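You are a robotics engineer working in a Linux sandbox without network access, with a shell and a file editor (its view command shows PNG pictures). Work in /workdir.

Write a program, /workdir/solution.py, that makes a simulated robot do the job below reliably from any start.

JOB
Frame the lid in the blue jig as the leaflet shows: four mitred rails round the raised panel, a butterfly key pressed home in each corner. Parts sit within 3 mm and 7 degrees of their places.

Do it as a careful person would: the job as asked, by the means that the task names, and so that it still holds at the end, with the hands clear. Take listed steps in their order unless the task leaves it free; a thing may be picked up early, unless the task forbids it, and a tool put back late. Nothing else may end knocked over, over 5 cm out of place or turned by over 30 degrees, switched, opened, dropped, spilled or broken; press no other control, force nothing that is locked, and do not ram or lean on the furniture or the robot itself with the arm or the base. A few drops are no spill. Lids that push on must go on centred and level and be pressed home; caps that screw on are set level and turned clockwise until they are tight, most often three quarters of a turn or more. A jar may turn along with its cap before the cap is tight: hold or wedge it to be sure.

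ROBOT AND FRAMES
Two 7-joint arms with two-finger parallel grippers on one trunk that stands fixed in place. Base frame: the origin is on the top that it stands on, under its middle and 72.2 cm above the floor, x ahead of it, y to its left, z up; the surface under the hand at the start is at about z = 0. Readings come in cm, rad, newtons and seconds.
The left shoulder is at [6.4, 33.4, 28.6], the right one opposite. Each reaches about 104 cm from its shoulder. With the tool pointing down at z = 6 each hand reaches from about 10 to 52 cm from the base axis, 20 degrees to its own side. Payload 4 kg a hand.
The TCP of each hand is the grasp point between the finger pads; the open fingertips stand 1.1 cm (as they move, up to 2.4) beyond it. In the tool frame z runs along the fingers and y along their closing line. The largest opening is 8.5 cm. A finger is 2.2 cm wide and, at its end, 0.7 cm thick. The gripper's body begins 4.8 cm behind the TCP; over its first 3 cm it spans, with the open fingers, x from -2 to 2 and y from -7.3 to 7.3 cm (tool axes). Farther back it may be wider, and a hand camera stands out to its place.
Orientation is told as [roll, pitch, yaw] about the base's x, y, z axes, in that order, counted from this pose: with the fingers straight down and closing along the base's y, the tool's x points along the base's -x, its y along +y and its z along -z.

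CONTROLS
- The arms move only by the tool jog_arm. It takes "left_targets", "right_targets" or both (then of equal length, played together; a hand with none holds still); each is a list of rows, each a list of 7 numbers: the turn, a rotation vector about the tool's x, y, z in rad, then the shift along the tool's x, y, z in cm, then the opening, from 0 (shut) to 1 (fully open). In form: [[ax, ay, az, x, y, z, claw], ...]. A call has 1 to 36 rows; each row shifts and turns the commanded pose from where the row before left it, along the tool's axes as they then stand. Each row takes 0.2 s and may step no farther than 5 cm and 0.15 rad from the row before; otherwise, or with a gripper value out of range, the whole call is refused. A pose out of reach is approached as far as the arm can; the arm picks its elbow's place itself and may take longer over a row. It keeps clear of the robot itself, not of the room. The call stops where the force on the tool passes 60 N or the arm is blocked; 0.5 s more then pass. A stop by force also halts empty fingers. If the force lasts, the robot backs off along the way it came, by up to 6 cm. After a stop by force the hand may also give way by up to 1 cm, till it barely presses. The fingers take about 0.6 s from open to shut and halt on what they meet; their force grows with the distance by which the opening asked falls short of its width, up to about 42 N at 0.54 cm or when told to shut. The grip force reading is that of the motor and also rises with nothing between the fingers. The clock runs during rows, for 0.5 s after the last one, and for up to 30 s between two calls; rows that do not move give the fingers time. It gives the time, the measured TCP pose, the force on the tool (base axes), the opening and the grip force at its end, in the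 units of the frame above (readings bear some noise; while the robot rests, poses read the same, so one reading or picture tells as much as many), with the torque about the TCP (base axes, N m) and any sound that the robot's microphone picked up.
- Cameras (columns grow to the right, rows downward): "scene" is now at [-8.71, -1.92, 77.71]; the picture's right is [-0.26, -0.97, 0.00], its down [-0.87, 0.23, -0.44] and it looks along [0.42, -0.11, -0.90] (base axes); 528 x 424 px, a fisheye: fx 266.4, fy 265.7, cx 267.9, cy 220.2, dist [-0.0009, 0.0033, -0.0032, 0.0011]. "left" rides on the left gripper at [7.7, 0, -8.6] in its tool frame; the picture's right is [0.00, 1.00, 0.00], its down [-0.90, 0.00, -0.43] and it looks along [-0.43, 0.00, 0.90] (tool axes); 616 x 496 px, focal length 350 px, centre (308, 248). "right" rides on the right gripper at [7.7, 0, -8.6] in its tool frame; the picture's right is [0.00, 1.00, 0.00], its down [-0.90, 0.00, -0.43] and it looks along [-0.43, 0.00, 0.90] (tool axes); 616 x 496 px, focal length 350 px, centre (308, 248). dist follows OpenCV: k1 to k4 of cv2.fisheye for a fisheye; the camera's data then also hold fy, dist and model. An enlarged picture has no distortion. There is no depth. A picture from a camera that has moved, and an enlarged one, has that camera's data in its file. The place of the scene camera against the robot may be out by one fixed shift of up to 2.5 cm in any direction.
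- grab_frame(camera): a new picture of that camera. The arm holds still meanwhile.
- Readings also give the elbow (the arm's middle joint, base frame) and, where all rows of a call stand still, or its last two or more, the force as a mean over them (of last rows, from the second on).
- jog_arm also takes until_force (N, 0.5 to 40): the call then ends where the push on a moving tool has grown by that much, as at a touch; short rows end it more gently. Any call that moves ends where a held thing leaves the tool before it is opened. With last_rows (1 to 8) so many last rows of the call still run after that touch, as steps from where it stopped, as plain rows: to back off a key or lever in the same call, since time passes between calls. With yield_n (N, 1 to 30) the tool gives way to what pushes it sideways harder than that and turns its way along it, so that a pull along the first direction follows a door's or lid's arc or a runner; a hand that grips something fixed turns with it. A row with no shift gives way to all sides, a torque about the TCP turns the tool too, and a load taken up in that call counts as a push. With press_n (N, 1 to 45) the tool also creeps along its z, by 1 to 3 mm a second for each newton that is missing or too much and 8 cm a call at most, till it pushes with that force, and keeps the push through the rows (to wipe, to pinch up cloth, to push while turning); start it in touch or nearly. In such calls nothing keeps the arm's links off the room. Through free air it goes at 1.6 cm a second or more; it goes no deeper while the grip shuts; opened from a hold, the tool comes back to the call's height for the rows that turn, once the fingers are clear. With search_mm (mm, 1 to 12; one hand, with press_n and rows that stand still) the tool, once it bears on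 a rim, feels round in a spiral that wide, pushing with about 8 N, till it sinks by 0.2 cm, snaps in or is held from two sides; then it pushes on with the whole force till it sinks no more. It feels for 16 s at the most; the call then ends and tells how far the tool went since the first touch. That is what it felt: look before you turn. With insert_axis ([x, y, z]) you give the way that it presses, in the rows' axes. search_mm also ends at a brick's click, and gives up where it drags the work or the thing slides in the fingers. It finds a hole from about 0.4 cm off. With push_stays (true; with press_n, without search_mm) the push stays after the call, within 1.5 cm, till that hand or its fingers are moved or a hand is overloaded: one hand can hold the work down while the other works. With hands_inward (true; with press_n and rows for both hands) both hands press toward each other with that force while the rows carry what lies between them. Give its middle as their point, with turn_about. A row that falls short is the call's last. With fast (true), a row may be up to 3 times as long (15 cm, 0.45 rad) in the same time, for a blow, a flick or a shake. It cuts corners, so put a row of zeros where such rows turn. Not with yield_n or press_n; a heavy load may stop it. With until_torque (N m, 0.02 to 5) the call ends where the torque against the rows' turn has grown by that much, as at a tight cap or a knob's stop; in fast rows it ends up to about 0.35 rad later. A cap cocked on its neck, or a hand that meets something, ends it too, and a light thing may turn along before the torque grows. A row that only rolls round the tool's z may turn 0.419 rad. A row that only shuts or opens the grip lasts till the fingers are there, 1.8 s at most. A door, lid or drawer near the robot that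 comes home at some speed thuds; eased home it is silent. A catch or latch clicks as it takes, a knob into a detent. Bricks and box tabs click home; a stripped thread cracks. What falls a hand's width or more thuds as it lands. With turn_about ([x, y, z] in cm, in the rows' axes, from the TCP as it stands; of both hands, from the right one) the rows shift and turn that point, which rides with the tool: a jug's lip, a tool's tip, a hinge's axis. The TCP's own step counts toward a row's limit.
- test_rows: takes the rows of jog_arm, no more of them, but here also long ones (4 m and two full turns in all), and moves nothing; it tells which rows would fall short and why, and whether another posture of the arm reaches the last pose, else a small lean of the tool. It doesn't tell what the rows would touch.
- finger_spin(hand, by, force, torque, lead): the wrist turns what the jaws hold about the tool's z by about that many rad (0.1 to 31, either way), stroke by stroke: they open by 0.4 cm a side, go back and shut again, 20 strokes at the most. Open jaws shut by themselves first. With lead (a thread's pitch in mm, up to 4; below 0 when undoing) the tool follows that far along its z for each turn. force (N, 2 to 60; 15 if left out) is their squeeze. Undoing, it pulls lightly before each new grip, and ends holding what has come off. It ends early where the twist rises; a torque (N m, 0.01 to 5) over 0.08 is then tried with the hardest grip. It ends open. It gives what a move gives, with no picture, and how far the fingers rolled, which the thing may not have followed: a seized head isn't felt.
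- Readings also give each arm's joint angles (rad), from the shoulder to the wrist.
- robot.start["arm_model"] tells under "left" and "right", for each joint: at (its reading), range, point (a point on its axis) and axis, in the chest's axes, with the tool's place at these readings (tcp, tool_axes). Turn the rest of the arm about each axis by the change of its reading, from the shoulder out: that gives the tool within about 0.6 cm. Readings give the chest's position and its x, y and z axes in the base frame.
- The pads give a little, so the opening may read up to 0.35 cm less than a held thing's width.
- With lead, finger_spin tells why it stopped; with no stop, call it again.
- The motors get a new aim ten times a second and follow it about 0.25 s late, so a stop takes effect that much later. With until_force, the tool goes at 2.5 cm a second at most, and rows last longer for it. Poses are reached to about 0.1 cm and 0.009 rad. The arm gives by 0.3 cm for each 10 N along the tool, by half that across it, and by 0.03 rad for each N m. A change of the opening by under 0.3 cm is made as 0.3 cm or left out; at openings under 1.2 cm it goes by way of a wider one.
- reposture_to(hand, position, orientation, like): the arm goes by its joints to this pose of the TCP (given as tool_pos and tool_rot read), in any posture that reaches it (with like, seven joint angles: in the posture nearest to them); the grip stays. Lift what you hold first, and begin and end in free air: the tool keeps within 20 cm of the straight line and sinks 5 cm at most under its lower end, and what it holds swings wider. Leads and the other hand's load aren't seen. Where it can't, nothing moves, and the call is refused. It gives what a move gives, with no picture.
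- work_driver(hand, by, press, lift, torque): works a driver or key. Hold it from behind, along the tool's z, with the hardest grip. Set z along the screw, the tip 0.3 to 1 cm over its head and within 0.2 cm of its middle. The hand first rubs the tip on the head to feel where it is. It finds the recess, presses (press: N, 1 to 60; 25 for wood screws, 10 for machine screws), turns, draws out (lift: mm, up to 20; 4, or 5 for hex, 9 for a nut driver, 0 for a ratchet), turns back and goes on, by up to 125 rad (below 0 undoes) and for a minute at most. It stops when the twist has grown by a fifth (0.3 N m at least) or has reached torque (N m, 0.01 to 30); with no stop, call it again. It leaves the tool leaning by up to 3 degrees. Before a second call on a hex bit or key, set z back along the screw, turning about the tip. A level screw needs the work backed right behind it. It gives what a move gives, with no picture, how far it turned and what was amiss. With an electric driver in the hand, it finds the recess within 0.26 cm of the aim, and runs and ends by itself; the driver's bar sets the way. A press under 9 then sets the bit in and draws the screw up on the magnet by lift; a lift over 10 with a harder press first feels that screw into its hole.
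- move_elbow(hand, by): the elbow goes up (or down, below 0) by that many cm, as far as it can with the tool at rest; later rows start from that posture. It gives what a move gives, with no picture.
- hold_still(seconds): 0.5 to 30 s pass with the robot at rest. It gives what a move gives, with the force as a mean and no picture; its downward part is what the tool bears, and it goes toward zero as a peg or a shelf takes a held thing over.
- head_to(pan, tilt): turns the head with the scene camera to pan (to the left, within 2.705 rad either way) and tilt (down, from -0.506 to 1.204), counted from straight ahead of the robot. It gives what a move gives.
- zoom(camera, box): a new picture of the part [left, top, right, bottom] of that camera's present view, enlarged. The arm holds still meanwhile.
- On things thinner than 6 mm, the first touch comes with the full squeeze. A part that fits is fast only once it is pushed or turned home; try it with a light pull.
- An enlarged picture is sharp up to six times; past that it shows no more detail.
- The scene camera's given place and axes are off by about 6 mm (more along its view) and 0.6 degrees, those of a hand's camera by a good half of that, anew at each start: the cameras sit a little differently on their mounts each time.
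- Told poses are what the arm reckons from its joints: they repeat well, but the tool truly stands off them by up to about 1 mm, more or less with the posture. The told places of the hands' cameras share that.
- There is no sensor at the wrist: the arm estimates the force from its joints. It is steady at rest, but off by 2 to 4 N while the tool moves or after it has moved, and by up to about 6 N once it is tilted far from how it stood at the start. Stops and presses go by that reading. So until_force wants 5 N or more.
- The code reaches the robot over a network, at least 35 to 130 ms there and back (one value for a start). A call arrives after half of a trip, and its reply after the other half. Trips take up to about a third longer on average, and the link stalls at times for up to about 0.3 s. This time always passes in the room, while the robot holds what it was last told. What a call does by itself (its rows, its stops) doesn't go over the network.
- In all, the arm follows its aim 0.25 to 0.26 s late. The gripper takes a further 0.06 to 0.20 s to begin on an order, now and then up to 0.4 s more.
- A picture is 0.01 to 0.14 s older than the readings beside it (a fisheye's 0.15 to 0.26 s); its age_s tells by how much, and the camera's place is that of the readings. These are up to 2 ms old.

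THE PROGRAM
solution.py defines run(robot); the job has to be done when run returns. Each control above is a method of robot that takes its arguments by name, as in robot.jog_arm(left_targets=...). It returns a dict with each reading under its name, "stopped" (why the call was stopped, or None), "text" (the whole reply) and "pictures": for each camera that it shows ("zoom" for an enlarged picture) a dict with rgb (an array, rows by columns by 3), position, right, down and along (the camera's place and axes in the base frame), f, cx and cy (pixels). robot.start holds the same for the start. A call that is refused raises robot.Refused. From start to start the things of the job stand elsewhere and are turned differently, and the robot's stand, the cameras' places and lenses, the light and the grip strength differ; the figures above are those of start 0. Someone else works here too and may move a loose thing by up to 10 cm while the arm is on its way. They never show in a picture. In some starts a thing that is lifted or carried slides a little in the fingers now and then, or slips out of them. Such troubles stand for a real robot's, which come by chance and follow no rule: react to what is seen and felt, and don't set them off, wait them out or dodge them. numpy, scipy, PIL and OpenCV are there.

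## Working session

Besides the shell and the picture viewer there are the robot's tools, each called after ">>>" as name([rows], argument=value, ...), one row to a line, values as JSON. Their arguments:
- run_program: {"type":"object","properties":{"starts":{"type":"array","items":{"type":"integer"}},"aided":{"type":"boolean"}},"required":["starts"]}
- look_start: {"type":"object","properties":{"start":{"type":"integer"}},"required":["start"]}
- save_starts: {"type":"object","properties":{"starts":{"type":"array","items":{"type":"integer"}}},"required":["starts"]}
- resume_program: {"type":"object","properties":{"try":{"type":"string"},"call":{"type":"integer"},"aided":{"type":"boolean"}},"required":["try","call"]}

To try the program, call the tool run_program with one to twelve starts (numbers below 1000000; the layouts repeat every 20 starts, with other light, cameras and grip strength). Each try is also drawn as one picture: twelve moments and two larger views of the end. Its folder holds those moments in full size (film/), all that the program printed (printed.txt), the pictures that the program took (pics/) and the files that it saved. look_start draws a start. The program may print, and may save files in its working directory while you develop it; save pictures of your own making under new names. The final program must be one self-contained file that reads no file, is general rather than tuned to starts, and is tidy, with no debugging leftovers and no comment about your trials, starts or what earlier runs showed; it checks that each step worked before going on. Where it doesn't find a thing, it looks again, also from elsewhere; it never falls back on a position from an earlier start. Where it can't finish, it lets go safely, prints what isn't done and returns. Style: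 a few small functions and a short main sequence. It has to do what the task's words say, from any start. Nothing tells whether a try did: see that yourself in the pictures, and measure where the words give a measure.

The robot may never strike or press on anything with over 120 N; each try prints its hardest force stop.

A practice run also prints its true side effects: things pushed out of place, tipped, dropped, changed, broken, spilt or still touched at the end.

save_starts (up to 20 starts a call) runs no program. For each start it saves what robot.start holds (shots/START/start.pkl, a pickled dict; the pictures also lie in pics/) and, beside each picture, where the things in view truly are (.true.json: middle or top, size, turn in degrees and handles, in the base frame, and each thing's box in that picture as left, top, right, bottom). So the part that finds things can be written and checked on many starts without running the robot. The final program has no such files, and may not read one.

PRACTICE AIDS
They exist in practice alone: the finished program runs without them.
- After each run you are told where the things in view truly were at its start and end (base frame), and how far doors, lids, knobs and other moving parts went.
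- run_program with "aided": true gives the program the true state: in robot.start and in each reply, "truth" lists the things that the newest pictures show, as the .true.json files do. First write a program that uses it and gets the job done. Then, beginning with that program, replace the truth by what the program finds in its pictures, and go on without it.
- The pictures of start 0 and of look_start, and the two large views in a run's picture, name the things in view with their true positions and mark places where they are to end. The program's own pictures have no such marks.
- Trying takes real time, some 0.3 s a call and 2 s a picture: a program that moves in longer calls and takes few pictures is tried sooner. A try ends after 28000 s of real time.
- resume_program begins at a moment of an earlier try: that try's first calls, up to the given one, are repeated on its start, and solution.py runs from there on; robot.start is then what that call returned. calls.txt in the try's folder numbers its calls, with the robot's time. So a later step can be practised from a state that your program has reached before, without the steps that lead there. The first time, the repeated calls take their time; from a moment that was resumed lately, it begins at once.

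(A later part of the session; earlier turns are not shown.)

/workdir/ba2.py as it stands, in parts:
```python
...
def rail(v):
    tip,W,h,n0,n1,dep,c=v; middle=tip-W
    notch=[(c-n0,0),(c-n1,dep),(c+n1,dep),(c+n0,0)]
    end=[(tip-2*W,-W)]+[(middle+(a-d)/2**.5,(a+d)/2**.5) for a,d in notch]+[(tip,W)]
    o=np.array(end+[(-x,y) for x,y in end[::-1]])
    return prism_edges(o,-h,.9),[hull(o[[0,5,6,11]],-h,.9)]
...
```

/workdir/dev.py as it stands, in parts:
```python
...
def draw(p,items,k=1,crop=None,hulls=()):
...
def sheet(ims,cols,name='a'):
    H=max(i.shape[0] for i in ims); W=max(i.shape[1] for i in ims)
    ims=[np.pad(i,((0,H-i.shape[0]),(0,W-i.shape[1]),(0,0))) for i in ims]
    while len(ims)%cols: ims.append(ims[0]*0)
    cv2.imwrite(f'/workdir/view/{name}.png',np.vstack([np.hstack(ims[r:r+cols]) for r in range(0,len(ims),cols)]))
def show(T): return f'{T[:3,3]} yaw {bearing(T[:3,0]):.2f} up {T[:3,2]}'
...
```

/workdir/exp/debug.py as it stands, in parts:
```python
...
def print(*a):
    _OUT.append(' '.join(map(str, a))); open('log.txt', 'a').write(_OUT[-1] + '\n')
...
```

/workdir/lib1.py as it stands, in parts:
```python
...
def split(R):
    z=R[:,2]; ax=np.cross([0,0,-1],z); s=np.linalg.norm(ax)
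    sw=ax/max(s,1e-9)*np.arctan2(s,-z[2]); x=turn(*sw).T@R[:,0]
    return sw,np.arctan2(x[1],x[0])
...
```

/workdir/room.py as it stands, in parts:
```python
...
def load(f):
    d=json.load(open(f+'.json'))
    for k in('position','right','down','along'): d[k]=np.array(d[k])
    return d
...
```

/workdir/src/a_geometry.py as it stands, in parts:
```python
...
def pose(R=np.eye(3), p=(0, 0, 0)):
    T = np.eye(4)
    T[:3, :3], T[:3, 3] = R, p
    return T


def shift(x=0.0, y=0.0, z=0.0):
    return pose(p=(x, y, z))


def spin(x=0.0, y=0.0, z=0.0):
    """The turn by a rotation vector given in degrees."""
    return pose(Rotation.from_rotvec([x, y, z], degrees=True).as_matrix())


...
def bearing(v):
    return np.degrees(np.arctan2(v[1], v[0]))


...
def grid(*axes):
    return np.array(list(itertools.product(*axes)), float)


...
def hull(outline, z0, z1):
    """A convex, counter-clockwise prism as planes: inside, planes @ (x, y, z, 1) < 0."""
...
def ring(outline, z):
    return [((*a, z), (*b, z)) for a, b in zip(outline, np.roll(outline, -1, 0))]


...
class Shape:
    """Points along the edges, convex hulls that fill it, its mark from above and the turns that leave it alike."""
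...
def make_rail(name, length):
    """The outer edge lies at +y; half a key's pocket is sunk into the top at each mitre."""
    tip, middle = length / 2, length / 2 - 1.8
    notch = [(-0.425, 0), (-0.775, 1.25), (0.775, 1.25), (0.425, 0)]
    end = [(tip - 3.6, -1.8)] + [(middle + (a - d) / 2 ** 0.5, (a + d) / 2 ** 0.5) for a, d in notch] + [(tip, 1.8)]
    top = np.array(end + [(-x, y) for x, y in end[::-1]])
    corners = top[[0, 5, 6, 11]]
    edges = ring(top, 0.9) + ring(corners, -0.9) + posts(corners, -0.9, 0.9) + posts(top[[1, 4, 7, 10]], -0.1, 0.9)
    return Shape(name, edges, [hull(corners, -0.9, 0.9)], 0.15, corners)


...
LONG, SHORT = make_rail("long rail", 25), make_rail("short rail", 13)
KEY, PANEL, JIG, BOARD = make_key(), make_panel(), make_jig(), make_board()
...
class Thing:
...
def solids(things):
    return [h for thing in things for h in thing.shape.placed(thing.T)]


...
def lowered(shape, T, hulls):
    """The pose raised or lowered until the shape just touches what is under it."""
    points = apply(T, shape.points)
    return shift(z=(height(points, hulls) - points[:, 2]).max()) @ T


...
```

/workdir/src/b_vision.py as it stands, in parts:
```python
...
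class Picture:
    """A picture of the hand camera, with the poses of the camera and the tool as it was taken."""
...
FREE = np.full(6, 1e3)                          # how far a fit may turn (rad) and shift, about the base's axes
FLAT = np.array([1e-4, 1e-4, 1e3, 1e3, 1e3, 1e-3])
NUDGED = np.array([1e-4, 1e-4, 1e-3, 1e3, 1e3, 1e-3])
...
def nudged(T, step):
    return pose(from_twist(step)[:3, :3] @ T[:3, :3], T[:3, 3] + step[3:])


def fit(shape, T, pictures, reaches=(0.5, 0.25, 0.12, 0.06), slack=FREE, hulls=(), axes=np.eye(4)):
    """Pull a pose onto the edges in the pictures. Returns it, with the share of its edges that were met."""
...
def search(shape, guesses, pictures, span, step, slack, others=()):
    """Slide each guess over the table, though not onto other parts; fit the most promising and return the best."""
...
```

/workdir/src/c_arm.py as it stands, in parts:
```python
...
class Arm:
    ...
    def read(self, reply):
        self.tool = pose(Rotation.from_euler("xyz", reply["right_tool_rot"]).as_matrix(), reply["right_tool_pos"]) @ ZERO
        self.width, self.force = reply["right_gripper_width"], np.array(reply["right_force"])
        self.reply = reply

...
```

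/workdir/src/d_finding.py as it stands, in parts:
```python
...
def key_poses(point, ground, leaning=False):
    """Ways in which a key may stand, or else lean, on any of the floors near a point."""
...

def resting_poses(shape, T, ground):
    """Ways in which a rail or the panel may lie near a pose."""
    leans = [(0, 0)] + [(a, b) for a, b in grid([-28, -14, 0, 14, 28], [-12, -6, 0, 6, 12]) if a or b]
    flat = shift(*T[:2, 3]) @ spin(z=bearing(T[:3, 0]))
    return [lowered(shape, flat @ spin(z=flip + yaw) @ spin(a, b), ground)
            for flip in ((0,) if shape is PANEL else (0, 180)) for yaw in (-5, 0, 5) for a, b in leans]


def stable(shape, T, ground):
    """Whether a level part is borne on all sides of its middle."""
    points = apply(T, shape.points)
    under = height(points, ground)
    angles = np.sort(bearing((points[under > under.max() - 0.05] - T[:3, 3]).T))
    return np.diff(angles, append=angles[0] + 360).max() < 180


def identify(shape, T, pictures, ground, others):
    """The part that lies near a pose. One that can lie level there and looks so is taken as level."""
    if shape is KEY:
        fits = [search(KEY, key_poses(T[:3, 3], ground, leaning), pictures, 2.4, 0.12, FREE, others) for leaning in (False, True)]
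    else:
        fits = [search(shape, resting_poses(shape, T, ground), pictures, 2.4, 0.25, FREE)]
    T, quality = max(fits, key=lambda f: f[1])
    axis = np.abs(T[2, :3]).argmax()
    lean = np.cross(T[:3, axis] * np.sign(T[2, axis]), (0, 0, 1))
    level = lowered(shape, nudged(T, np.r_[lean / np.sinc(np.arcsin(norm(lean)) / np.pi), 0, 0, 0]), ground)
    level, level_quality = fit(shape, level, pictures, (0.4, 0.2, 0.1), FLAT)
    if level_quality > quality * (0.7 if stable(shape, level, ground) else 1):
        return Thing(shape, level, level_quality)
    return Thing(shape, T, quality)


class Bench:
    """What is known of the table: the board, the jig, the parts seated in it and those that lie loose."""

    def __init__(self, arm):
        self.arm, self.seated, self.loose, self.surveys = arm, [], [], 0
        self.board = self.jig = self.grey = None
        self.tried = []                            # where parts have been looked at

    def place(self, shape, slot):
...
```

```bash
cd /workdir && ls runs/026_start9 | head -100 | tr '\n' ' '; echo; cat runs/026_start9/log.txt | cut -c1-190 | grep -v "step\|place\|grip " | head -150
```

```text
calls.txt data.pkl film film.png log.txt n026_000exam.jpg n029_001pick.jpg n051_002exam.jpg n054_003pick.jpg n076_004exam.jpg n079_005pick.jpg n084_006load.jpg n084_007place.jpg n086_008load.jpg n111_009exam.jpg n114_010pick.jpg n120_011load.jpg n120_012place.jpg n122_013load.jpg n146_014exam.jpg n149_015pick.jpg n166_016exam.jpg n169_017pick.jpg n186_018exam.jpg n189_019pick.jpg n195_020load.jpg n195_021place.jpg n197_022load.jpg n213_023exam.jpg n216_024pick.jpg n236_025exam.jpg n239_026pick.jpg n256_027exam.jpg n259_028pick.jpg n265_029load.jpg n265_030place.jpg n267_031load.jpg n282_032exam.jpg n285_033pick.jpg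 n307_034exam.jpg n310_035pick.jpg n332_036exam.jpg n335_037pick.jpg n340_038load.jpg n340_039place.jpg n342_040load.jpg n358_041exam.jpg n361_042pick.jpg n366_043load.jpg n366_044place.jpg n368_045load.jpg n384_046exam.jpg n387_047pick.jpg n409_048exam.jpg n412_049pick.jpg n434_050exam.jpg n437_051pick.jpg n442_052load.jpg n442_053place.jpg n444_054load.jpg pics printed.txt solution.py 
 21 jig    [ 40.71 -24.4    3.19] -45.00 0.75 r[-0.02 -0.   -0.32] t[0.372 0.069 0.258]
 21 loose  (l [22. -4.  2.] 0.88) (l [ 26. -10.   2.] 0.85) (s [17.  9.  2.] 0.86) (s [ 25. -30.   2.] 0.85) (p [ 50. -44.   3.] 0.68) (k [ 64. -63.   1.] 0.70) (k [ 57. -57.   2.] 0.64) (k 
 26 exam   long rail [21.2  -4.74  2.1 ] [0. 0. 1.] 0.76 TRUE d=[ 0.   -0.04  0.  ] tilt 0
 26 plan   (3.60 5.20 2 1 0) 1
 29 pick   0.81 (0.14 0.04)
TROUBLE ---- dropped long rail
Trying again: the long rail slipped out
 46 jig    [ 40.69 -24.37   3.19] -44.92 0.74 r[-0.02 -0.   -0.32] t[0.372 0.069 0.258]
 46 loose  (l [ 26. -10.   2.] 0.86) (l [ 34. -20.   5.] 0.77) (s [17.  9.  2.] 0.86) (s [ 25. -30.   2.] 0.86) (p [ 50. -44.   3.] 0.72) (k [ 64. -63.   1.] 0.68) (k [ 57. -57.   2.] 0.61) 
 51 exam   long rail [26.34 -9.84  2.1 ] [ 0. -0.  1.] 0.80 TRUE d=[ 0.04 -0.04  0.  ] tilt 0
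 51 plan   (3.60 5.20 2 1 0) 1
 54 pick   0.79 (0.15 0.01)
TROUBLE ---- dropped long rail
Trying again: the long rail slipped out
 71 jig    [ 40.72 -24.41   3.2 ] -44.93 0.79 r[-0.02 -0.   -0.32] t[0.372 0.069 0.258]
 71 loose  (l [ 35. -21.   5.] 0.55) (s [17.  9.  2.] 0.87) (s [ 25. -30.   2.] 0.86) (p [ 50. -44.   3.] 0.70) (k [ 63. -63.   2.] 0.65) (k [ 57. -57.   2.] 0.76) (k [ 72. -42.   2.] 0.60) 
 76 exam   long rail [ 33.62 -20.27   6.65] [ 0.04 -0.04  1.  ] 0.80 TRUE d=[0.02 0.03 0.15] tilt 3
 76 plan   (3.60 5.20 2 1 0) 1
 79 pick   0.87 (0.08 0.09)
 84 load   0.79 r[-0.    1.35  0.06] t[-0.131  0.039  0.2  ]
 86 load   0.91 r[ 0.   -5.2  -0.02] t[ 0.199 -0.001 -0.177]
 91 floor  r[ 0.12 -0.06  1.93] t[ 0.139 -1.283  1.162] [-1.  -0.2  0.1] 1.33
Trying again: the long rail didn't go in
105 jig    [ 40.7 -24.4   3.2] -44.93 0.72 r[-0.02 -0.   -0.32] t[0.372 0.069 0.258]
105 loose  (l [20. -7.  4.] 0.85) (l [ 34. -20.   5.] 0.72) (s [ 25. -30.   2.] 0.86) (s [17.  9.  2.] 0.86) (p [ 50. -44.   3.] 0.73) (k [ 64. -63.   1.] 0.67) (k [ 57. -57.   2.] 0.65) (k 
111 exam   long rail [20.3  -7.23  3.1 ] [-0.09  0.08  0.99] 0.87 TRUE d=[-0.   -0.03  0.1 ] tilt 7
111 plan   (3.60 5.20 2 1 0) 0
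114 pick   0.88 (0.06 0.01)
120 load   0.85 r[ 0.    0.72 -0.04] t[ 0.11   0.034 -0.015]
122 load   0.92 r[ 0.   -3.63 -0.04] t[ 0.148  0.016 -0.083]
127 floor  r[ 0.01 -0.19  2.27] t[ 0.205 -1.115  1.4  ] [-0.4  1.6  1. ] 1.52
Trying again: the long rail didn't go in
141 jig    [ 40.71 -24.41   3.2 ] -44.94 0.80 r[-0.02 -0.   -0.32] t[0.372 0.069 0.258]
141 loose  (l [ 49. -12.   2.] 0.83) (l [ 34. -20.   5.] 0.76) (s [17.  9.  2.] 0.87) (s [ 25. -30.   2.] 0.86) (p [ 50. -44.   3.] 0.72) (k [ 57. -57.   2.] 0.77) (k [ 64. -63.   1.] 0.68) 
146 exam   long rail [ 49.09 -11.21   3.28] [-0.02  0.18  0.98] 0.68 TRUE d=[-0.11  0.49  1.18] tilt 0
146 plan   (3.60 5.20 2 1 0) 0
149 pick   0.31 (0.60 1.36)
Trying again: the long rail has moved
161 jig    [ 40.71 -24.41   3.2 ] -44.97 0.76 r[-0.02 -0.   -0.32] t[0.372 0.069 0.258]
161 loose  (l [ 49. -12.   2.] 0.82) (l [ 34. -20.   5.] 0.76) (s [17.  9.  2.] 0.86) (s [ 25. -30.   2.] 0.86) (p [ 50. -44.   3.] 0.74) (k [ 64. -63.   1.] 0.74) (k [ 57. -57.   2.] 0.69) 
166 exam   long rail [ 49.08 -11.21   3.21] [-0.02  0.18  0.98] 0.70 TRUE d=[-0.12  0.49  1.11] tilt 0
166 plan   (3.60 5.20 2 1 0) 0
169 pick   0.31 (0.57 1.17)
Trying again: the long rail has moved
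181 jig    [ 40.7  -24.38   3.2 ] -44.91 0.73 r[-0.02 -0.   -0.32] t[0.372 0.069 0.258]
181 loose  (l [ 49. -12.   2.] 0.82) (l [ 34. -20.   5.] 0.76) (s [17.  9.  2.] 0.86) (s [ 25. -30.   2.] 0.86) (p [ 50. -44.   3.] 0.72) (k [ 64. -63.   1.] 0.67) (k [ 57. -57.   2.] 0.63) 
186 exam   long rail [ 33.65 -19.94   4.79] [0.05 0.01 1.  ] 0.82 TRUE d=[ 0.05 -0.04  0.09] tilt 3
186 plan   (3.60 5.20 2 1 0) 0
189 pick   0.88 (0.10 0.10)
195 load   0.91 r[-0.    0.22  0.08] t[-0.228  0.123 -0.066]
197 load   0.89 r[0.   0.16 0.06] t[-0.001  0.044 -0.005]
202 floor  r[ 0.    0.08 -0.06] t[0.03  0.088 0.098] [ 0.  -1.7  0.3] 0.29
207 sits   long rail 0 0.91 0.04 0.20
213 exam   long rail [ 48.98 -11.12   2.9 ] [0.03 0.18 0.98] 0.69 TRUE d=[-0.22  0.58  0.8 ] tilt 0
213 plan   (3.60 5.20 2 1 0) 1
216 pick   0.43 (0.19 0.20)
219 stopped: stopped in row 2 (right hand): the held thing left the tool; the commanded pose is now the measured one
Trying again: the long rail wasn't gripped
231 jig    [ 40.7 -24.4   3.2] -44.96 0.83 r[-0.02 -0.   -0.32] t[0.372 0.069 0.258]
231 loose  (l [ 50. -10.   2.] 0.81) (s [17.  9.  2.] 0.88) (s [ 25. -30.   2.] 0.85) (p [ 50. -44.   3.] 0.70) (k [ 57. -57.   2.] 0.80) (k [ 64. -63.   1.] 0.64) (k [ 72. -42.   2.] 0.52) 
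236 exam   long rail [ 49.97 -10.29   3.21] [-0.02  0.14  0.99] 0.56 TRUE d=[-0.13  0.41  1.11] tilt 0
236 plan   (3.60 5.20 2 1 0) 1
239 pick   0.32 (0.44 1.21)
Trying again: the long rail has moved
251 jig    [ 40.69 -24.39   3.2 ] -44.95 0.80 r[-0.02 -0.   -0.32] t[0.372 0.069 0.258]
251 loose  (l [ 50. -11.   2.] 0.79) (s [17.  9.  2.] 0.87) (s [ 25. -30.   2.] 0.85) (p [ 50. -44.   3.] 0.70) (k [ 64. -63.   1.] 0.70) (k [ 57. -57.   2.] 0.61) (k [ 72. -42.   2.] 0.63) 
256 exam   long rail [ 50.17 -10.71   2.1 ] [-0.  0.  1.] 0.61 TRUE d=[ 0.07 -0.01  0.  ] tilt 0
256 plan   (3.60 5.20 2 1 0) 1
259 pick   0.87 (0.10 0.08)
265 load   0.91 r[ 0.01  0.19 -0.05] t[-0.188  0.164 -0.01 ]
267 load   0.91 r[ 0.    0.01 -0.06] t[ 0.016 -0.045 -0.057]
272 floor  r[-0.22  0.04  0.  ] t[-0.014  0.055  0.123] [0.5 2.5 1.6] 0.23
277 sits   long rail 1 0.89 0.06 0.08
282 exam   short rail [17.4   8.59  2.1 ] [-0. -0.  1.] 0.75 TRUE d=[ 0.1  -0.11  0.  ] tilt 0
282 plan   (3.60 5.20 2 1 0) 0
285 pick   0.88 (0.06 0.19)
TROUBLE ---- dropped short rail
Trying again: the short rail slipped out
302 jig    [ 40.72 -24.41   3.2 ] -44.92 0.84 r[-0.02 -0.   -0.32] t[0.372 0.069 0.258]
302 loose  (s [26. -9.  2.] 0.88) (s [ 25. -30.   2.] 0.86) (p [ 50. -44.   3.] 0.72) (k [ 57. -57.   2.] 0.77) (k [ 64. -63.   1.] 0.68) (k [ 72. -42.   2.] 0.60) (k [ 68. -49.   2.] 0.65)
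307 exam   short rail [ 24.67 -29.98   1.49] [0.05 0.27 0.96] 0.81 TRUE d=[-0.03 -0.08 -0.01] tilt 16
307 plan   (3.60 5.20 2 1 -32) 0
310 pick   0.92 (0.12 0.01)
TROUBLE ---- dropped short rail
Trying again: the short rail slipped out
327 jig    [ 40.69 -24.4    3.2 ] -44.95 0.74 r[-0.02 -0.   -0.32] t[0.372 0.069 0.258]
327 loose  (s [26. -9.  2.] 0.88) (s [ 32. -17.   6.] 0.70) (p [ 50. -44.   3.] 0.72) (k [ 64. -63.   1.] 0.68) (k [ 57. -57.   2.] 0.68) (k [ 72. -42.   2.] 0.61) (k [ 68. -49.   2.] 0.67)
332 exam   short rail [26.41 -9.18  2.1 ] [-0. -0.  1.] 0.62 TRUE d=[ 0.01 -0.08  0.  ] tilt 180
332 plan   (3.60 5.20 2 1 -10) 1
335 pick   0.69 (0.08 0.17)
340 load   0.71 r[ 0.    0.32 -0.01] t[-0.011  0.154 -0.094]
342 load   0.73 r[ 0.   -0.08 -0.01] t[ 0.068  0.036 -0.075]
348 floor  r[ 0.01  0.22 -0.25] t[-0.019  0.035  0.153] [-0.2  1.3  0.6] 0.21
353 sits   short rail 1 0.66 0.06 0.25
358 sits   short rail 0 0.29 0.06 0.77
358 exam   short rail [ 31.78 -18.42   5.45] [-0.16 -0.21  0.96] 0.87 TRUE d=[ 0.08 -0.02  0.05] tilt 16
358 plan   (3.60 5.20 2 1 0) 0
361 pick   0.88 (0.11 0.02)
366 load   0.88 r[ 0.    0.03 -0.05] t[-0.038  0.165 -0.086]
368 load   0.89 r[-0.    0.53 -0.04] t[ 0.104 -0.034 -0.036]
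374 floor  r[0.22 0.01 0.05] t[-0.098  0.054  0.123] [1.  1.6 2.6] 0.15
379 sits   short rail 0 0.91 0.11 0.03
384 exam   panel [ 50.55 -44.28   2.6 ] [0. 0. 1.] 0.68 TRUE d=[0.05 0.02 0.  ] tilt 0
384 plan   (5.70 7.30 2 1 0) 0
387 pick   0.67 (0.07 0.05)
TROUBLE ---- dropped panel
Trying again: the panel slipped out
404 jig    [ 40.7  -24.37   3.2 ] -44.90 0.72 r[-0.02 -0.   -0.32] t[0.372 0.069 0.258]
404 loose  (p [ 42. -26.   6.] 0.83) (k [ 64. -63.   1.] 0.68) (k [ 57. -57.   2.] 0.62) (k [ 72. -42.   2.] 0.55) (k [ 68. -49.   2.] 0.72)
409 sits   panel 0 0.31 0.08 0.13
409 exam   panel [ 41.39 -26.36   6.4 ] [-0. -0.  1.] 0.58 TRUE d=[0.09 0.04 0.  ] tilt 0
409 plan   (5.70 7.30 2 1 0) 0
412 pick   0.58 (0.19 0.01)
TROUBLE ---- dropped panel
Trying again: the panel slipped out
429 jig    [ 40.71 -24.4    3.2 ] -44.93 0.79 r[-0.02 -0.   -0.32] t[0.372 0.069 0.258]
429 loose  (p [ 42. -24.   6.] 0.82) (k [ 57. -57.   2.] 0.79) (k [ 64. -63.   1.] 0.67) (k [ 72. -42.   2.] 0.58) (k [ 68. -49.   2.] 0.62)
434 sits   panel 0 0.41 0.26 0.38
434 exam   panel [ 40.87 -24.32   5.8 ] [-0.03 -0.31  0.95] 0.73 TRUE d=[0.07 0.08 0.4 ] tilt 19
434 plan   (4.30 5.90 2 1 0) 0
437 pick   0.68 (0.08 0.09)
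442 load   0.82 r[0.   2.48 0.14] t[-0.111  0.081  0.067]
444 load   0.83 r[-0.    0.08  0.  ] t[ 0.065 -0.035  0.035]
449 floor  r[ 0.34 -0.12 -0.21] t[0.084 0.04  0.251] [-1.2  0.2  2. ] 0.38
455 press  -0.08 [-4.3 -0.2 15.8]
The lid is framed.
calls 456 pics 124 real s 1137 cpu 80 {'reposture_to': 237, 'jog_arm': 668, 'grab_frame': 147, 'move_elbow': 3}
```

```bash
cd /workdir && cat m.py && python m.py view/a.png 2 0.7 runs/026_start9/n332_036exam.jpg runs/026_start9/n358_041exam.jpg runs/026_start9/n146_014exam.jpg runs/026_start9/n084_006load.jpg; grep -n "step" runs/026_start9/log.txt | head -12 | cut -c1-150; cat dev.py
```

```text
import sys,cv2,numpy as np
out,cols,sc=sys.argv[1],int(sys.argv[2]),float(sys.argv[3])
I=[cv2.imread(f) for f in sys.argv[4:]]
H=max(i.shape[0] for i in I); W=max(i.shape[1] for i in I)
I=[np.pad(i,((0,H-i.shape[0]),(0,W-i.shape[1]),(0,0))) for i in I]
while len(I)%cols: I.append(I[0]*0)
m=np.vstack([np.hstack(I[r:r+cols]) for r in range(0,len(I),cols)])
cv2.imwrite('view/'+out+'.png',cv2.resize(m,None,fx=sc,fy=sc,interpolation=cv2.INTER_AREA))
26: 87 step   True r[-0.1  -0.12  5.96] t[ 0.197 -1.488  1.486] [-1.4  1.4  1.2]
27: 88 step   False r[-0.11 -0.07  5.96] t[ 0.16  -1.509  1.202] [-0.4  1.   1.3]
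28: 89 step   False r[-0.29  0.33  3.45] t[ 0.129 -1.156  1.144] [-0.9 -0.2  3.3]
29: 90 step   False r[-0.4   0.16  2.37] t[ 0.125 -1.176  1.136] [-1.5 -0.4  3.6]
41:123 step   True r[0.29 0.05 5.78] t[ 0.295 -1.525  1.775] [0.1 0.4 6.2]
42:124 step   False r[0.63 0.01 5.8 ] t[ 0.31  -1.502  1.441] [-1.4  1.1  0.8]
43:125 step   False r[ 0.12 -0.07  3.88] t[ 0.18  -1.23   1.458] [-0.1  0.6  2.7]
44:126 step   False r[ 0.18 -0.19  2.28] t[ 0.205 -1.012  1.43 ] [0.5 1.6 3.3]
68:198 step   True r[ 0.01 -0.14  6.41] t[ 0.16  -1.413  1.348] [0.  1.  0.2]
69:199 step   True r[ 0.   -0.03  6.41] t[ 0.156 -1.513  0.218] [-0.3  1.1  0.5]
70:200 step   True r[-0.11  0.2   0.23] t[ 0.047 -0.25   0.137] [ 0.3 -2.4  0.4]
71:201 step   True r[-0.17  0.08 -0.12] t[0.037 0.042 0.137] [-0.1 -2.8 -0.1]
import glob,pickle,sys,time
for f in sorted(glob.glob('/workdir/src/[a-y]_*.py')): exec(compile(open(f).read(),f,'exec'))
np.set_printoptions(precision=3,suppress=True,linewidth=200)
def loadpics(f):
    D=pickle.load(open(f,'rb')); P=[]
    for d in D['pics']:
        if "jpg" in d: d["rgb"]=cv2.imdecode(d["jpg"],1)
        p=Picture(d,d['tool'],d['width'],d.get('mount',np.eye(4))); p.tag=d['tag']; P.append(p)
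    return D,P
def draw(p,items,k=1,crop=None,hulls=()):
    im=np.clip(p.rgb[...,::-1]*min(2,130/p.rgb.mean()),0,255).astype(np.uint8)
    x0=y0=0
    if crop is not None:
        c=p.project(np.array([crop[0]]))[0][0]; r=crop[1]; x0,y0=int(c[0]-r),int(c[1]-r)
        im=cv2.warpAffine(im,np.array([[1,0,-x0],[0,1,-y0]],float),(2*r,2*r))
    im=cv2.resize(im,None,fx=k,fy=k,interpolation=cv2.INTER_CUBIC)
    for i,(s,T) in enumerate(items):
        for u,v in (outline_in(p,s,T,hulls)[1]-[x0,y0]+.5)*k-.5:
            if 0<=u<im.shape[1]-1 and 0<=v<im.shape[0]-1: im[int(round(v)),int(round(u))]=[(0,255,0),(255,0,255),(0,255,255),(255,255,0),(0,0,255)][i%5]
    return im
def sheet(ims,cols,name='a'):
    H=max(i.shape[0] for i in ims); W=max(i.shape[1] for i in ims)
    ims=[np.pad(i,((0,H-i.shape[0]),(0,W-i.shape[1]),(0,0))) for i in ims]
    while len(ims)%cols: ims.append(ims[0]*0)
    cv2.imwrite(f'/workdir/view/{name}.png',np.vstack([np.hstack(ims[r:r+cols]) for r in range(0,len(ims),cols)]))
def show(T): return f'{T[:3,3]} yaw {bearing(T[:3,0]):.2f} up {T[:3,2]}'
def note(*a): pass
```

View /workdir/view/a.png

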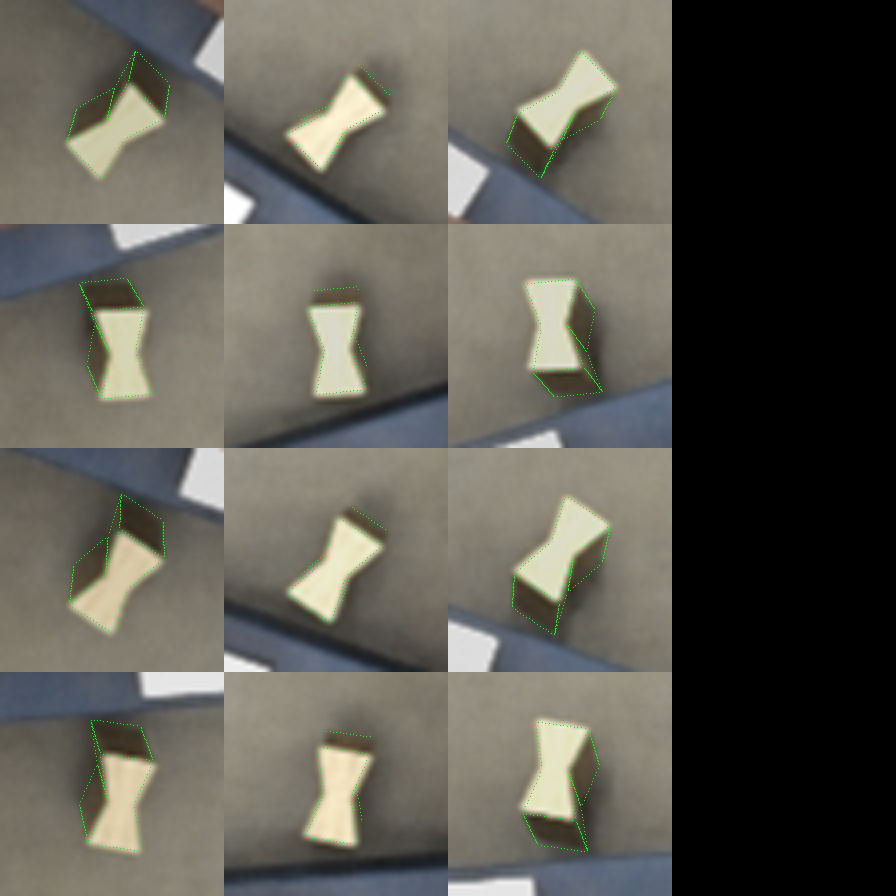

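```bash
cd /workdir && python m.py a 2 0.7 runs/026_start9/n332_036exam.jpg runs/026_start9/n358_041exam.jpg runs/026_start9/n146_014exam.jpg runs/026_start9/n084_006load.jpg
```

```text
(no output)
```

View /workdir/view/a.png

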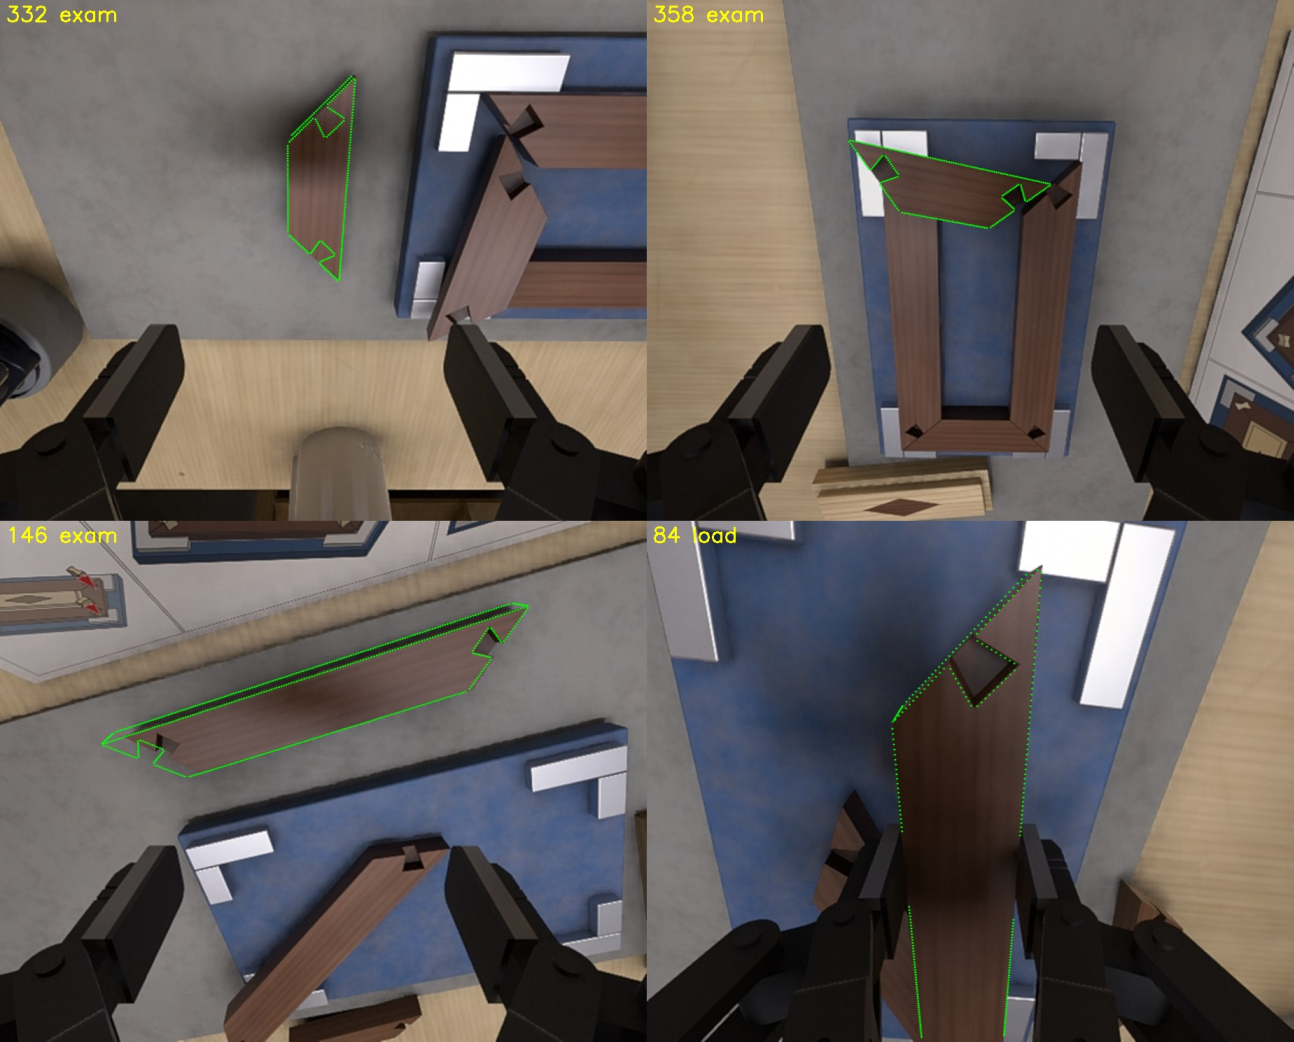

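```bash
cd /workdir && for d in runs/01[4-9]* runs/02[0-2]*; do [ -f $d/log.txt ] && echo "$d: $(grep -h 'slipped out' $d/log.txt | sed 's/.*the //; s/ slipped out//' | sort | uniq -c | tr '\n' ';' | tr -s ' ')"; done
cat > t11.py <<'E'
from dev import *
import os
rows=[]
for f in sorted(glob.glob('runs/0*/data.pkl')):
    try: D=pickle.load(open(f,'rb'))
    except Exception as e: continue
    if not isinstance(D,dict) or 'log' not in D: continue
    for e in D['log']:
        if e['tag']=='exam' and e['things'][0][0]!='key':
            i=e['id']; pics=D['pics'][i-1:i+1]
            rows.append(dict(run=f.split('/')[1],call=e['call'],name=e['things'][0][0],T=e['things'][0][1],pics=pics))
pickle.dump(rows,open('data/exams.pkl','wb')); print(len(rows), collections.Counter(r['name'] for r in rows)); print(rows[-1]['pics'][-1]['truth'][:2])
E
python t11.py
```

```text
runs/017_start0: 
runs/017_start17: 
runs/017_start2: 
runs/018_start0:  2 key;
runs/018_start1:  1 long rail;
runs/018_start2:  1 key;
runs/020_start1: 
runs/021_start1:  2 key;
runs/021_start19: 
runs/021_start3: 
runs/021_start6: 
runs/022_start13: 
runs/022_start16:  1 short rail;
runs/022_start19: 
runs/022_start3: 
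runs/022_start7: 
runs/022_start8:  1 key;
164 Counter({'short rail': 83, 'long rail': 55, 'panel': 26})
[{'name': 'blue framing jig', 'centre': [40.7, -24.4, 2.7], 'size': [30.0, 18.0, 2.9], 'yaw': -45.0, 'tilt': 0, 'foot_top_z': [1.2, 4.1]}, {'name': 'long mitred rail', 'centre': [37.3, -27.8, 4.1], 'size': [25.0, 3.6, 1.8], 'yaw': -45.0, 'tilt': 0, 'foot_top_z': [3.2, 5.0]}]
```

```bash
cd /workdir && cat > t12.py <<'E'
from dev import *
rows=pickle.load(open('data/exams.pkl','rb'))
def P(d):
    d=dict(d); d['rgb']=cv2.imdecode(d['jpg'],1); return Picture(d,d['tool'],d['width'],d.get('mount',np.eye(4)))
def notches(length):
    tip, middle = length / 2, length / 2 - 1.8
    notch = [(-0.425, 0), (-0.775, 1.25), (0.775, 1.25), (0.425, 0)]
    n=np.array([(middle + (a - d) / 2 ** 0.5, (a + d) / 2 ** 0.5) for a, d in notch])
    return Shape('n', ring(n,0.9)[:3]+ring(n*(-1,1),0.9)[:3],[],0.1)
N={'long rail':notches(25),'short rail':notches(13)}; S={'long rail':LONG,'short rail':SHORT}
out=[]
for r in rows:
    if r['name']=='panel': continue
    pics=[P(d) for d in r['pics']]
    tr=[t for t in r['pics'][-1].get('truth',[]) if r['name'].split()[0] in t['name']]
    t=min(tr,key=lambda t:norm(r['T'][:3,3]-t['centre'])) if tr else None
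    d=norm(r['T'][:3,3]-t['centre']) if t else -1
    q=fit(N[r['name']],r['T'],pics,(0.2,0.1),NUDGED)[1]
    q2=fit(N[r['name']],r['T']@shift(0.0,-0.3)@np.diag([0.6,1,1,1]),pics,(0.2,0.1),NUDGED)[1]
    out.append((q,q2,r['run'],r['call'],r['name'],d,t and t['tilt']))
out.sort()
for o in out[:16]: print('%.2f %.2f %s %d %s d=%.2f tilt %s'%o)
print(np.percentile([o[1] for o in out],[50,90,99,100]),np.percentile([o[0] for o in out],[10,50,90]))
E
python t12.py
```

```text
0.12 0.08 026_start9 332 short rail d=0.08 tilt 180
0.12 0.12 026_start14 218 short rail d=4.04 tilt 0
0.16 0.08 026_start14 101 long rail d=1.63 tilt 5
0.32 0.03 026_start9 213 long rail d=1.01 tilt 0
0.36 0.03 026_start9 236 long rail d=1.19 tilt 0
0.37 0.04 026_start9 166 long rail d=1.22 tilt 0
0.37 0.03 026_start9 146 long rail d=1.28 tilt 0
0.41 0.05 026_start11 101 long rail d=0.38 tilt 3
0.46 0.08 026_start14 76 long rail d=0.11 tilt 5
0.47 0.22 026_start5 101 long rail d=38.74 tilt 0
0.50 0.03 022_start3 26 long rail d=0.08 tilt 0
0.51 0.05 021_start3 51 long rail d=0.10 tilt 0
0.52 0.04 022_start3 51 long rail d=0.10 tilt 0
0.55 0.04 021_start3 26 long rail d=0.05 tilt 0
0.56 0.10 018_start1 51 long rail d=0.07 tilt 0
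0.58 0.09 021_start1 51 long rail d=0.07 tilt 0
[0.061 0.098 0.167 0.219] [0.555 0.801 0.87 ]
```

```bash
cd /workdir && head -30 view/tab.txt | cut -c1-250; cat t10.py; python - <<'E'
import pickle
rows=pickle.load(open('data/exams.pkl','rb'))
print({t['name'] for r in rows for t in r['pics'][-1].get('truth',[])})
E
```

```text
== 0 [53.41, -9.67, 26.09] [36.16, -53.96, 36.57] [-0.258, 1.119] [0.01, -0.01, 28.57] 349.5 (496, 616, 3)
   blue framing jig [37.4, -26.5, 2.7] [30.0, 18.0, 2.9] -148.0 0 
   long mitred rail [27.2, -12.5, 2.1] [25.0, 3.6, 1.8] -131.0 0 
   short mitred rai [8.3, -7.4, 2.1] [13.0, 3.6, 1.8] 45.0 0 
   long mitred rail [17.7, -8.2, 2.1] [25.0, 3.6, 1.8] 45.0 0 
   short mitred rai [27.2, 10.3, 1.8] [13.0, 3.6, 1.8] -26.0 21 
   raised pine pane [50.9, -44.6, 2.6] [17.7, 5.7, 2.8] 45.0 0 
   maple butterfly  [54.2, -49.0, 2.4] [2.4, 1.4, 2.4] -2.0 0 
   maple butterfly  [44.4, -55.9, 1.2] [2.4, 1.4, 2.4] -117.0 0 
   maple butterfly  [65.5, -58.5, 0.7] [2.4, 1.4, 2.4] 11.0 90 
   maple butterfly  [69.0, -52.5, 2.4] [2.4, 1.4, 2.4] 177.0 0 
   framed lid leafl [58.7, -6.4, 13.3] [42.0, 19.3, 26.5] -45.0 0 
   lid parts board  [39.2, -25.8, 0.6] [80.0, 32.0, 1.2] -45.0 0 
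== 1 [54.31, -2.39, 28.57] [46.53, -48.0, 26.09] [0.016, 1.168] [0.0, 0.0, 28.59] 349.5 (496, 616, 3)
   blue framing jig [33.6, -31.5, 2.7] [30.0, 18.0, 2.9] -45.0 0 
   long mitred rail [19.2, -16.8, 2.1] [25.0, 3.6, 1.8] 45.0 0 
   short mitred rai [4.8, -10.9, 2.1] [13.0, 3.6, 1.8] 45.0 0 
   long mitred rail [14.1, -11.7, 2.1] [25.0, 3.6, 1.8] 45.0 0 
   short mitred rai [20.9, 3.5, 2.1] [13.0, 3.6, 1.8] -143.0 0 
   raised pine pane [47.4, -48.1, 2.6] [17.7, 5.7, 2.8] 45.0 0 
   maple butterfly  [44.6, -65.5, 0.7] [2.4, 1.4, 2.4] -32.0 90 
   maple butterfly  [45.1, -61.0, 2.4] [2.4, 1.4, 2.4] 121.0 0 
   maple butterfly  [59.4, -44.7, 2.4] [2.4, 1.4, 2.4] 86.0 0 
   maple butterfly  [59.3, -51.7, 2.4] [2.4, 1.4, 2.4] -157.0 0 
   framed lid leafl [55.1, -9.9, 13.3] [42.0, 19.3, 26.5] -45.0 0 
   lid parts board  [35.7, -29.4, 0.6] [80.0, 32.0, 1.2] -45.0 0 
== 2 [37.59, -0.79, 25.94] [42.81, -61.84, 25.93] [-0.267, 1.201] [-0.02, -0.01, 28.57] 349.5 (496, 616, 3)
   blue framing jig [40.7, -24.4, 2.7] [30.0, 18.0, 2.9] -45.0 0 
   long mitred rail [26.3, -9.8, 2.1] [25.0, 3.6, 1.8] 45.0 0 
   short mitred rai [11.9, -3.8, 2.1] [13.0, 3.6, 1.8] 45.0 0 
from dev import *
import re
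# plan offline for every part of every layout, from the table of true poses
class FakeArm: mount=np.eye(4)
txt=open('view/tab.txt').read().split('== ')[1:]
names={'long':LONG,'short':SHORT,'raised':PANEL,'maple':KEY}
for block in txt:
    L=block.strip().split('\n'); s=int(L[0].split()[0])
    if len(sys.argv)>1 and str(s) not in sys.argv[1:]: continue
    b=Bench(FakeArm())
    for l in L[1:]:
        m=re.match(r'\s*(\w+).*?\[(.*?)\] \[.*?\] (\S+) (\S+)',l); at=np.array(eval(m[2])); yaw=float(m[3]); tilt=float(m[4])
        if m[1]=='blue': b.jig=Thing(JIG,shift(*at[:2],3.2)@spin(z=yaw))
        elif m[1]=='lid': b.board=Thing(BOARD,shift(*at[:2],1.2)@spin(z=yaw))
        elif m[1] in names and tilt==0: b.loose.append(Thing(names[m[1]],shift(*at)@spin(z=yaw)))
    out=[];t0=time.time()
    for shape in SLOTS:
        for part in [t for t in b.loose if t.shape is shape]:
            try:
                g,goal,slot=plan(b,part); off=apply(g.tool,(0,0,tip_depth(g.width)))
                out.append(f'{shape.name[0]}({g.pitch},{norm(off[:2]):.0f},{slot})')
            except Failed: out.append(shape.name[0]+'(FAIL)'); slot=None
            b.loose.remove(part); b.seated.append((shape,slot if slot is not None else b.free_slots(shape)[0]))
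        b.seated+= [(shape,i) for i in b.free_slots(shape)]
    print(s,' '.join(out),round(time.time()-t0))
{'maple butterfly key', 'raised pine panel', 'framed lid leaflet', 'long mitred rail', 'short mitred rail', 'lid parts board', 'blue framing jig'}
```

```bash
cd /workdir && cp -r src src_v2 && python - <<'E'
import re
def sub(f,a,b):
    s=open(f).read(); assert s.count(a)==1,(f,a,s.count(a)); open(f,'w').write(s.replace(a,b))
A,D,P,W='src/a_geometry.py','src/d_finding.py','src/e_planning.py','src/f_work.py'
sub(A,'''    return Shape(name, edges, [hull(corners, -0.9, 0.9)], 0.15, corners)
''','''    rail = Shape(name, edges, [hull(corners, -0.9, 0.9)], 0.15, corners)
    rail.notches = Shape("notches", edges[1:4] + edges[7:10], rail.hulls, 0.1)
    return rail
''')
s=open(D).read()
i,j=s.index('def resting_poses'),s.index('def stable')
s=s[:i]+'''def resting_poses(shape, T, ground, leaning):
    """Ways in which a rail or the panel may lie level, or else lean, near a pose."""
    poses, flat = [], shift(*T[:2, 3]) @ spin(z=bearing(T[:3, 0]))
    for yaw, pitch, roll in grid((-5, 0, 5), range(-12, 13, 6) if leaning else [0], range(-90, 270, 15 if leaning else 90)):
        face = spin(y=180 * (roll > 90 and shape is not PANEL))
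        poses.append(lowered(shape, flat @ spin(z=yaw) @ spin(y=pitch) @ spin(x=roll) @ face, ground))
    return poses


def right_face(rail, T, pictures):
    """A rail's pose, turned over unless its notches are where the pictures show them or can't show them."""
    return max((T, T @ spin(y=180)), key=lambda T: fit(rail.notches, T, pictures, (0.2, 0.1), NUDGED)[1] or 0.27)


'''+s[j:]
i,j=s.index('def identify'),s.index('class Bench')
s=s[:i]+'''def identify(shape, T, pictures, ground, others):
    """The part that lies near a pose. One that can lie level there and looks so is taken as level."""
    if shape is KEY:
        fits = [search(KEY, key_poses(T[:3, 3], ground, leaning), pictures, 2.4, 0.12, FREE, others) for leaning in (False, True)]
    else:
        fits = [search(shape, resting_poses(shape, T, ground, leaning), pictures, 2.4, 0.25, slack)
                for leaning, slack in ((False, FLAT), (True, FREE))]
    T, quality = max(fits, key=lambda f: f[1])
    axis = np.abs(T[2, :3]).argmax()
    lean = np.cross(T[:3, axis] * np.sign(T[2, axis]), (0, 0, 1))
    level = lowered(shape, nudged(T, np.r_[lean / np.sinc(np.arcsin(norm(lean)) / np.pi), 0, 0, 0]), ground)
    level, level_quality = fit(shape, level, pictures, (0.4, 0.2, 0.1), FLAT)
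    if level_quality > quality * (0.7 if stable(shape, level, ground) else 1):
        T, quality = level, level_quality
    return Thing(shape, right_face(shape, T, pictures) if shape in (LONG, SHORT) else T, quality)


'''+s[j:]
open(D,'w').write(s)
E
cat > t13.py <<'E'
from dev import *
rows=pickle.load(open('data/exams.pkl','rb'))
def P(d):
    d=dict(d); d['rgb']=cv2.imdecode(d['jpg'],1); return Picture(d,d['tool'],d['width'],d.get('mount',np.eye(4)))
S={'long rail':LONG,'short rail':SHORT,'panel':PANEL}
rng=np.random.default_rng(0)
k,n=int(sys.argv[1]),int(sys.argv[2])
for r in rows[k::n]:
    truth=r['pics'][-1].get('truth',[])
    tr=[t for t in truth if r['name'].split()[0] in t['name']]
    if not tr: continue
    t=min(tr,key=lambda t:norm(r['T'][:3,3]-t['centre']))
    if norm(r['T'][:3,3]-t['centre'])>5: continue
    fixed=[]
    for u in truth:
        if 'jig' in u['name']: fixed.append(Thing(JIG,shift(*u['centre'][:2],3.2)@spin(z=u['yaw'])))
        if 'board' in u['name']: fixed.append(Thing(BOARD,shift(*u['centre'][:2],1.2)@spin(z=u['yaw'])))
        if 'rail' in u['name'] and u is not t and abs(u['centre'][2]-4.1)<0.15 and u['tilt']==0: fixed.append(Thing(S[u['name'].split()[0]+' rail'],shift(*u['centre'])@spin(z=u['yaw'])))
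    if not any(f.shape is BOARD for f in fixed): continue
    pics=[P(d) for d in r['pics']]
    t0=time.time()
    G=shift(*rng.uniform(-.7,.7,2))@r['T']@spin(z=rng.uniform(-3,3))
    p=identify(S[r['name']],G,pics,solids(fixed),[])
    tilt=np.degrees(np.arccos(p.T[2,2].clip(-1,1))); d=norm(p.at-t['centre']); d0=norm(r['T'][:3,3]-t['centre'])
    print('BAD' if d>0.3 or abs(tilt-t['tilt'])>3 else 'ok ',r['run'],r['call'],r['name'],'d %.2f (was %.2f) tilt %.0f/%d q %.2f  %.1fs'%(d,d0,tilt,t['tilt'],p.quality,time.time()-t0),flush=True)
E
(OMP_NUM_THREADS=1 timeout 560 python t13.py 0 2 > /tmp/a0 2>&1 & OMP_NUM_THREADS=1 timeout 560 python t13.py 1 2 > /tmp/a1 2>&1; wait); cat /tmp/a0 /tmp/a1 | grep -c ok; cat /tmp/a0 /tmp/a1 | grep -v '^ok'; tail -2 /tmp/a0
```

```text
155
BAD 022_start8 121 short rail d 0.15 (was 0.15) tilt 15/18 q 0.84  1.1s
BAD 026_start11 76 long rail d 0.21 (was 0.22) tilt 11/4 q 0.75  1.4s
BAD 026_start14 101 long rail d 3.70 (was 1.63) tilt 93/5 q 0.37  1.4s
BAD 026_start9 358 short rail d 0.06 (was 0.09) tilt 11/16 q 0.80  1.1s
BAD 021_start3 105 short rail d 0.04 (was 0.04) tilt 13/17 q 0.72  1.1s
BAD 022_start3 106 short rail d 0.06 (was 0.06) tilt 12/17 q 0.72  1.1s
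BAD 026_start9 146 long rail d 3.03 (was 1.28) tilt 90/0 q 0.58  1.3s
BAD 026_start9 434 panel d 0.41 (was 0.41) tilt 18/19 q 0.73  1.5s
BAD 026_start9 358 short rail d 0.06 (was 0.09) tilt 11/16 q 0.80  1.1s
ok  026_start9 409 panel d 0.10 (was 0.10) tilt 0/0 q 0.58  1.7s
```

```bash
cd /workdir && cat > t14.py <<'E'
from dev import *
rows=pickle.load(open('data/exams.pkl','rb'))
def P(d):
    d=dict(d); d['rgb']=cv2.imdecode(d['jpg'],1); return Picture(d,d['tool'],d['width'],d.get('mount',np.eye(4)))
S={'long rail':LONG,'short rail':SHORT,'panel':PANEL}
ims=[]
for run,call in (('026_start9',146),('026_start14',101),('026_start11',76)):
    r=[r for r in rows if r['run']==run and r['call']==call][0]
    truth=r['pics'][-1]['truth']; pics=[P(d) for d in r['pics']]
    t=min([t for t in truth if r['name'].split()[0] in t['name']],key=lambda t:norm(r['T'][:3,3]-t['centre']))
    T=shift(*t['centre'])@spin(z=t['yaw']); print(t, show(r['T']))
    F,q=fit(LONG,T,pics,(0.4,0.2,0.1),FREE); print(show(F),q)
    for p in pics: ims.append(draw(p,[(LONG,F),(LONG,r['T'])]))
sheet(ims,2)
E
python t14.py
```

```text
{'name': 'long mitred rail', 'centre': [49.2, -11.7, 2.1], 'size': [25.0, 3.6, 1.8], 'yaw': 137.0, 'tilt': 0, 'foot_top_z': [1.2, 3.0]} [ 49.09  -11.215   3.277] yaw -42.64 up [-0.105 -0.151  0.983]
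[ 49.171 -11.57    2.555] yaw 137.38 up [0.014 0.054 0.998] 0.49523974079912164
{'name': 'long mitred rail', 'centre': [41.7, -16.4, 4.7], 'size': [25.0, 3.6, 1.8], 'yaw': 138.0, 'tilt': 5, 'foot_top_z': [3.0, 6.5]} [ 41.292 -15.87    6.192] yaw -52.17 up [-0.073 -0.186  0.98 ]
[ 41.823 -16.481   4.716] yaw 138.54 up [-0.004 -0.093  0.996] 0.6403749578068204
{'name': 'long mitred rail', 'centre': [39.6, -27.8, 4.6], 'size': [25.0, 3.6, 1.8], 'yaw': -32.0, 'tilt': 4, 'foot_top_z': [3.0, 6.2]} [ 39.487 -27.969   4.531] yaw 147.66 up [0.135 0.131 0.982]
[ 39.654 -27.935   4.576] yaw -32.30 up [0.055 0.016 0.998] 0.45156622354474824
```

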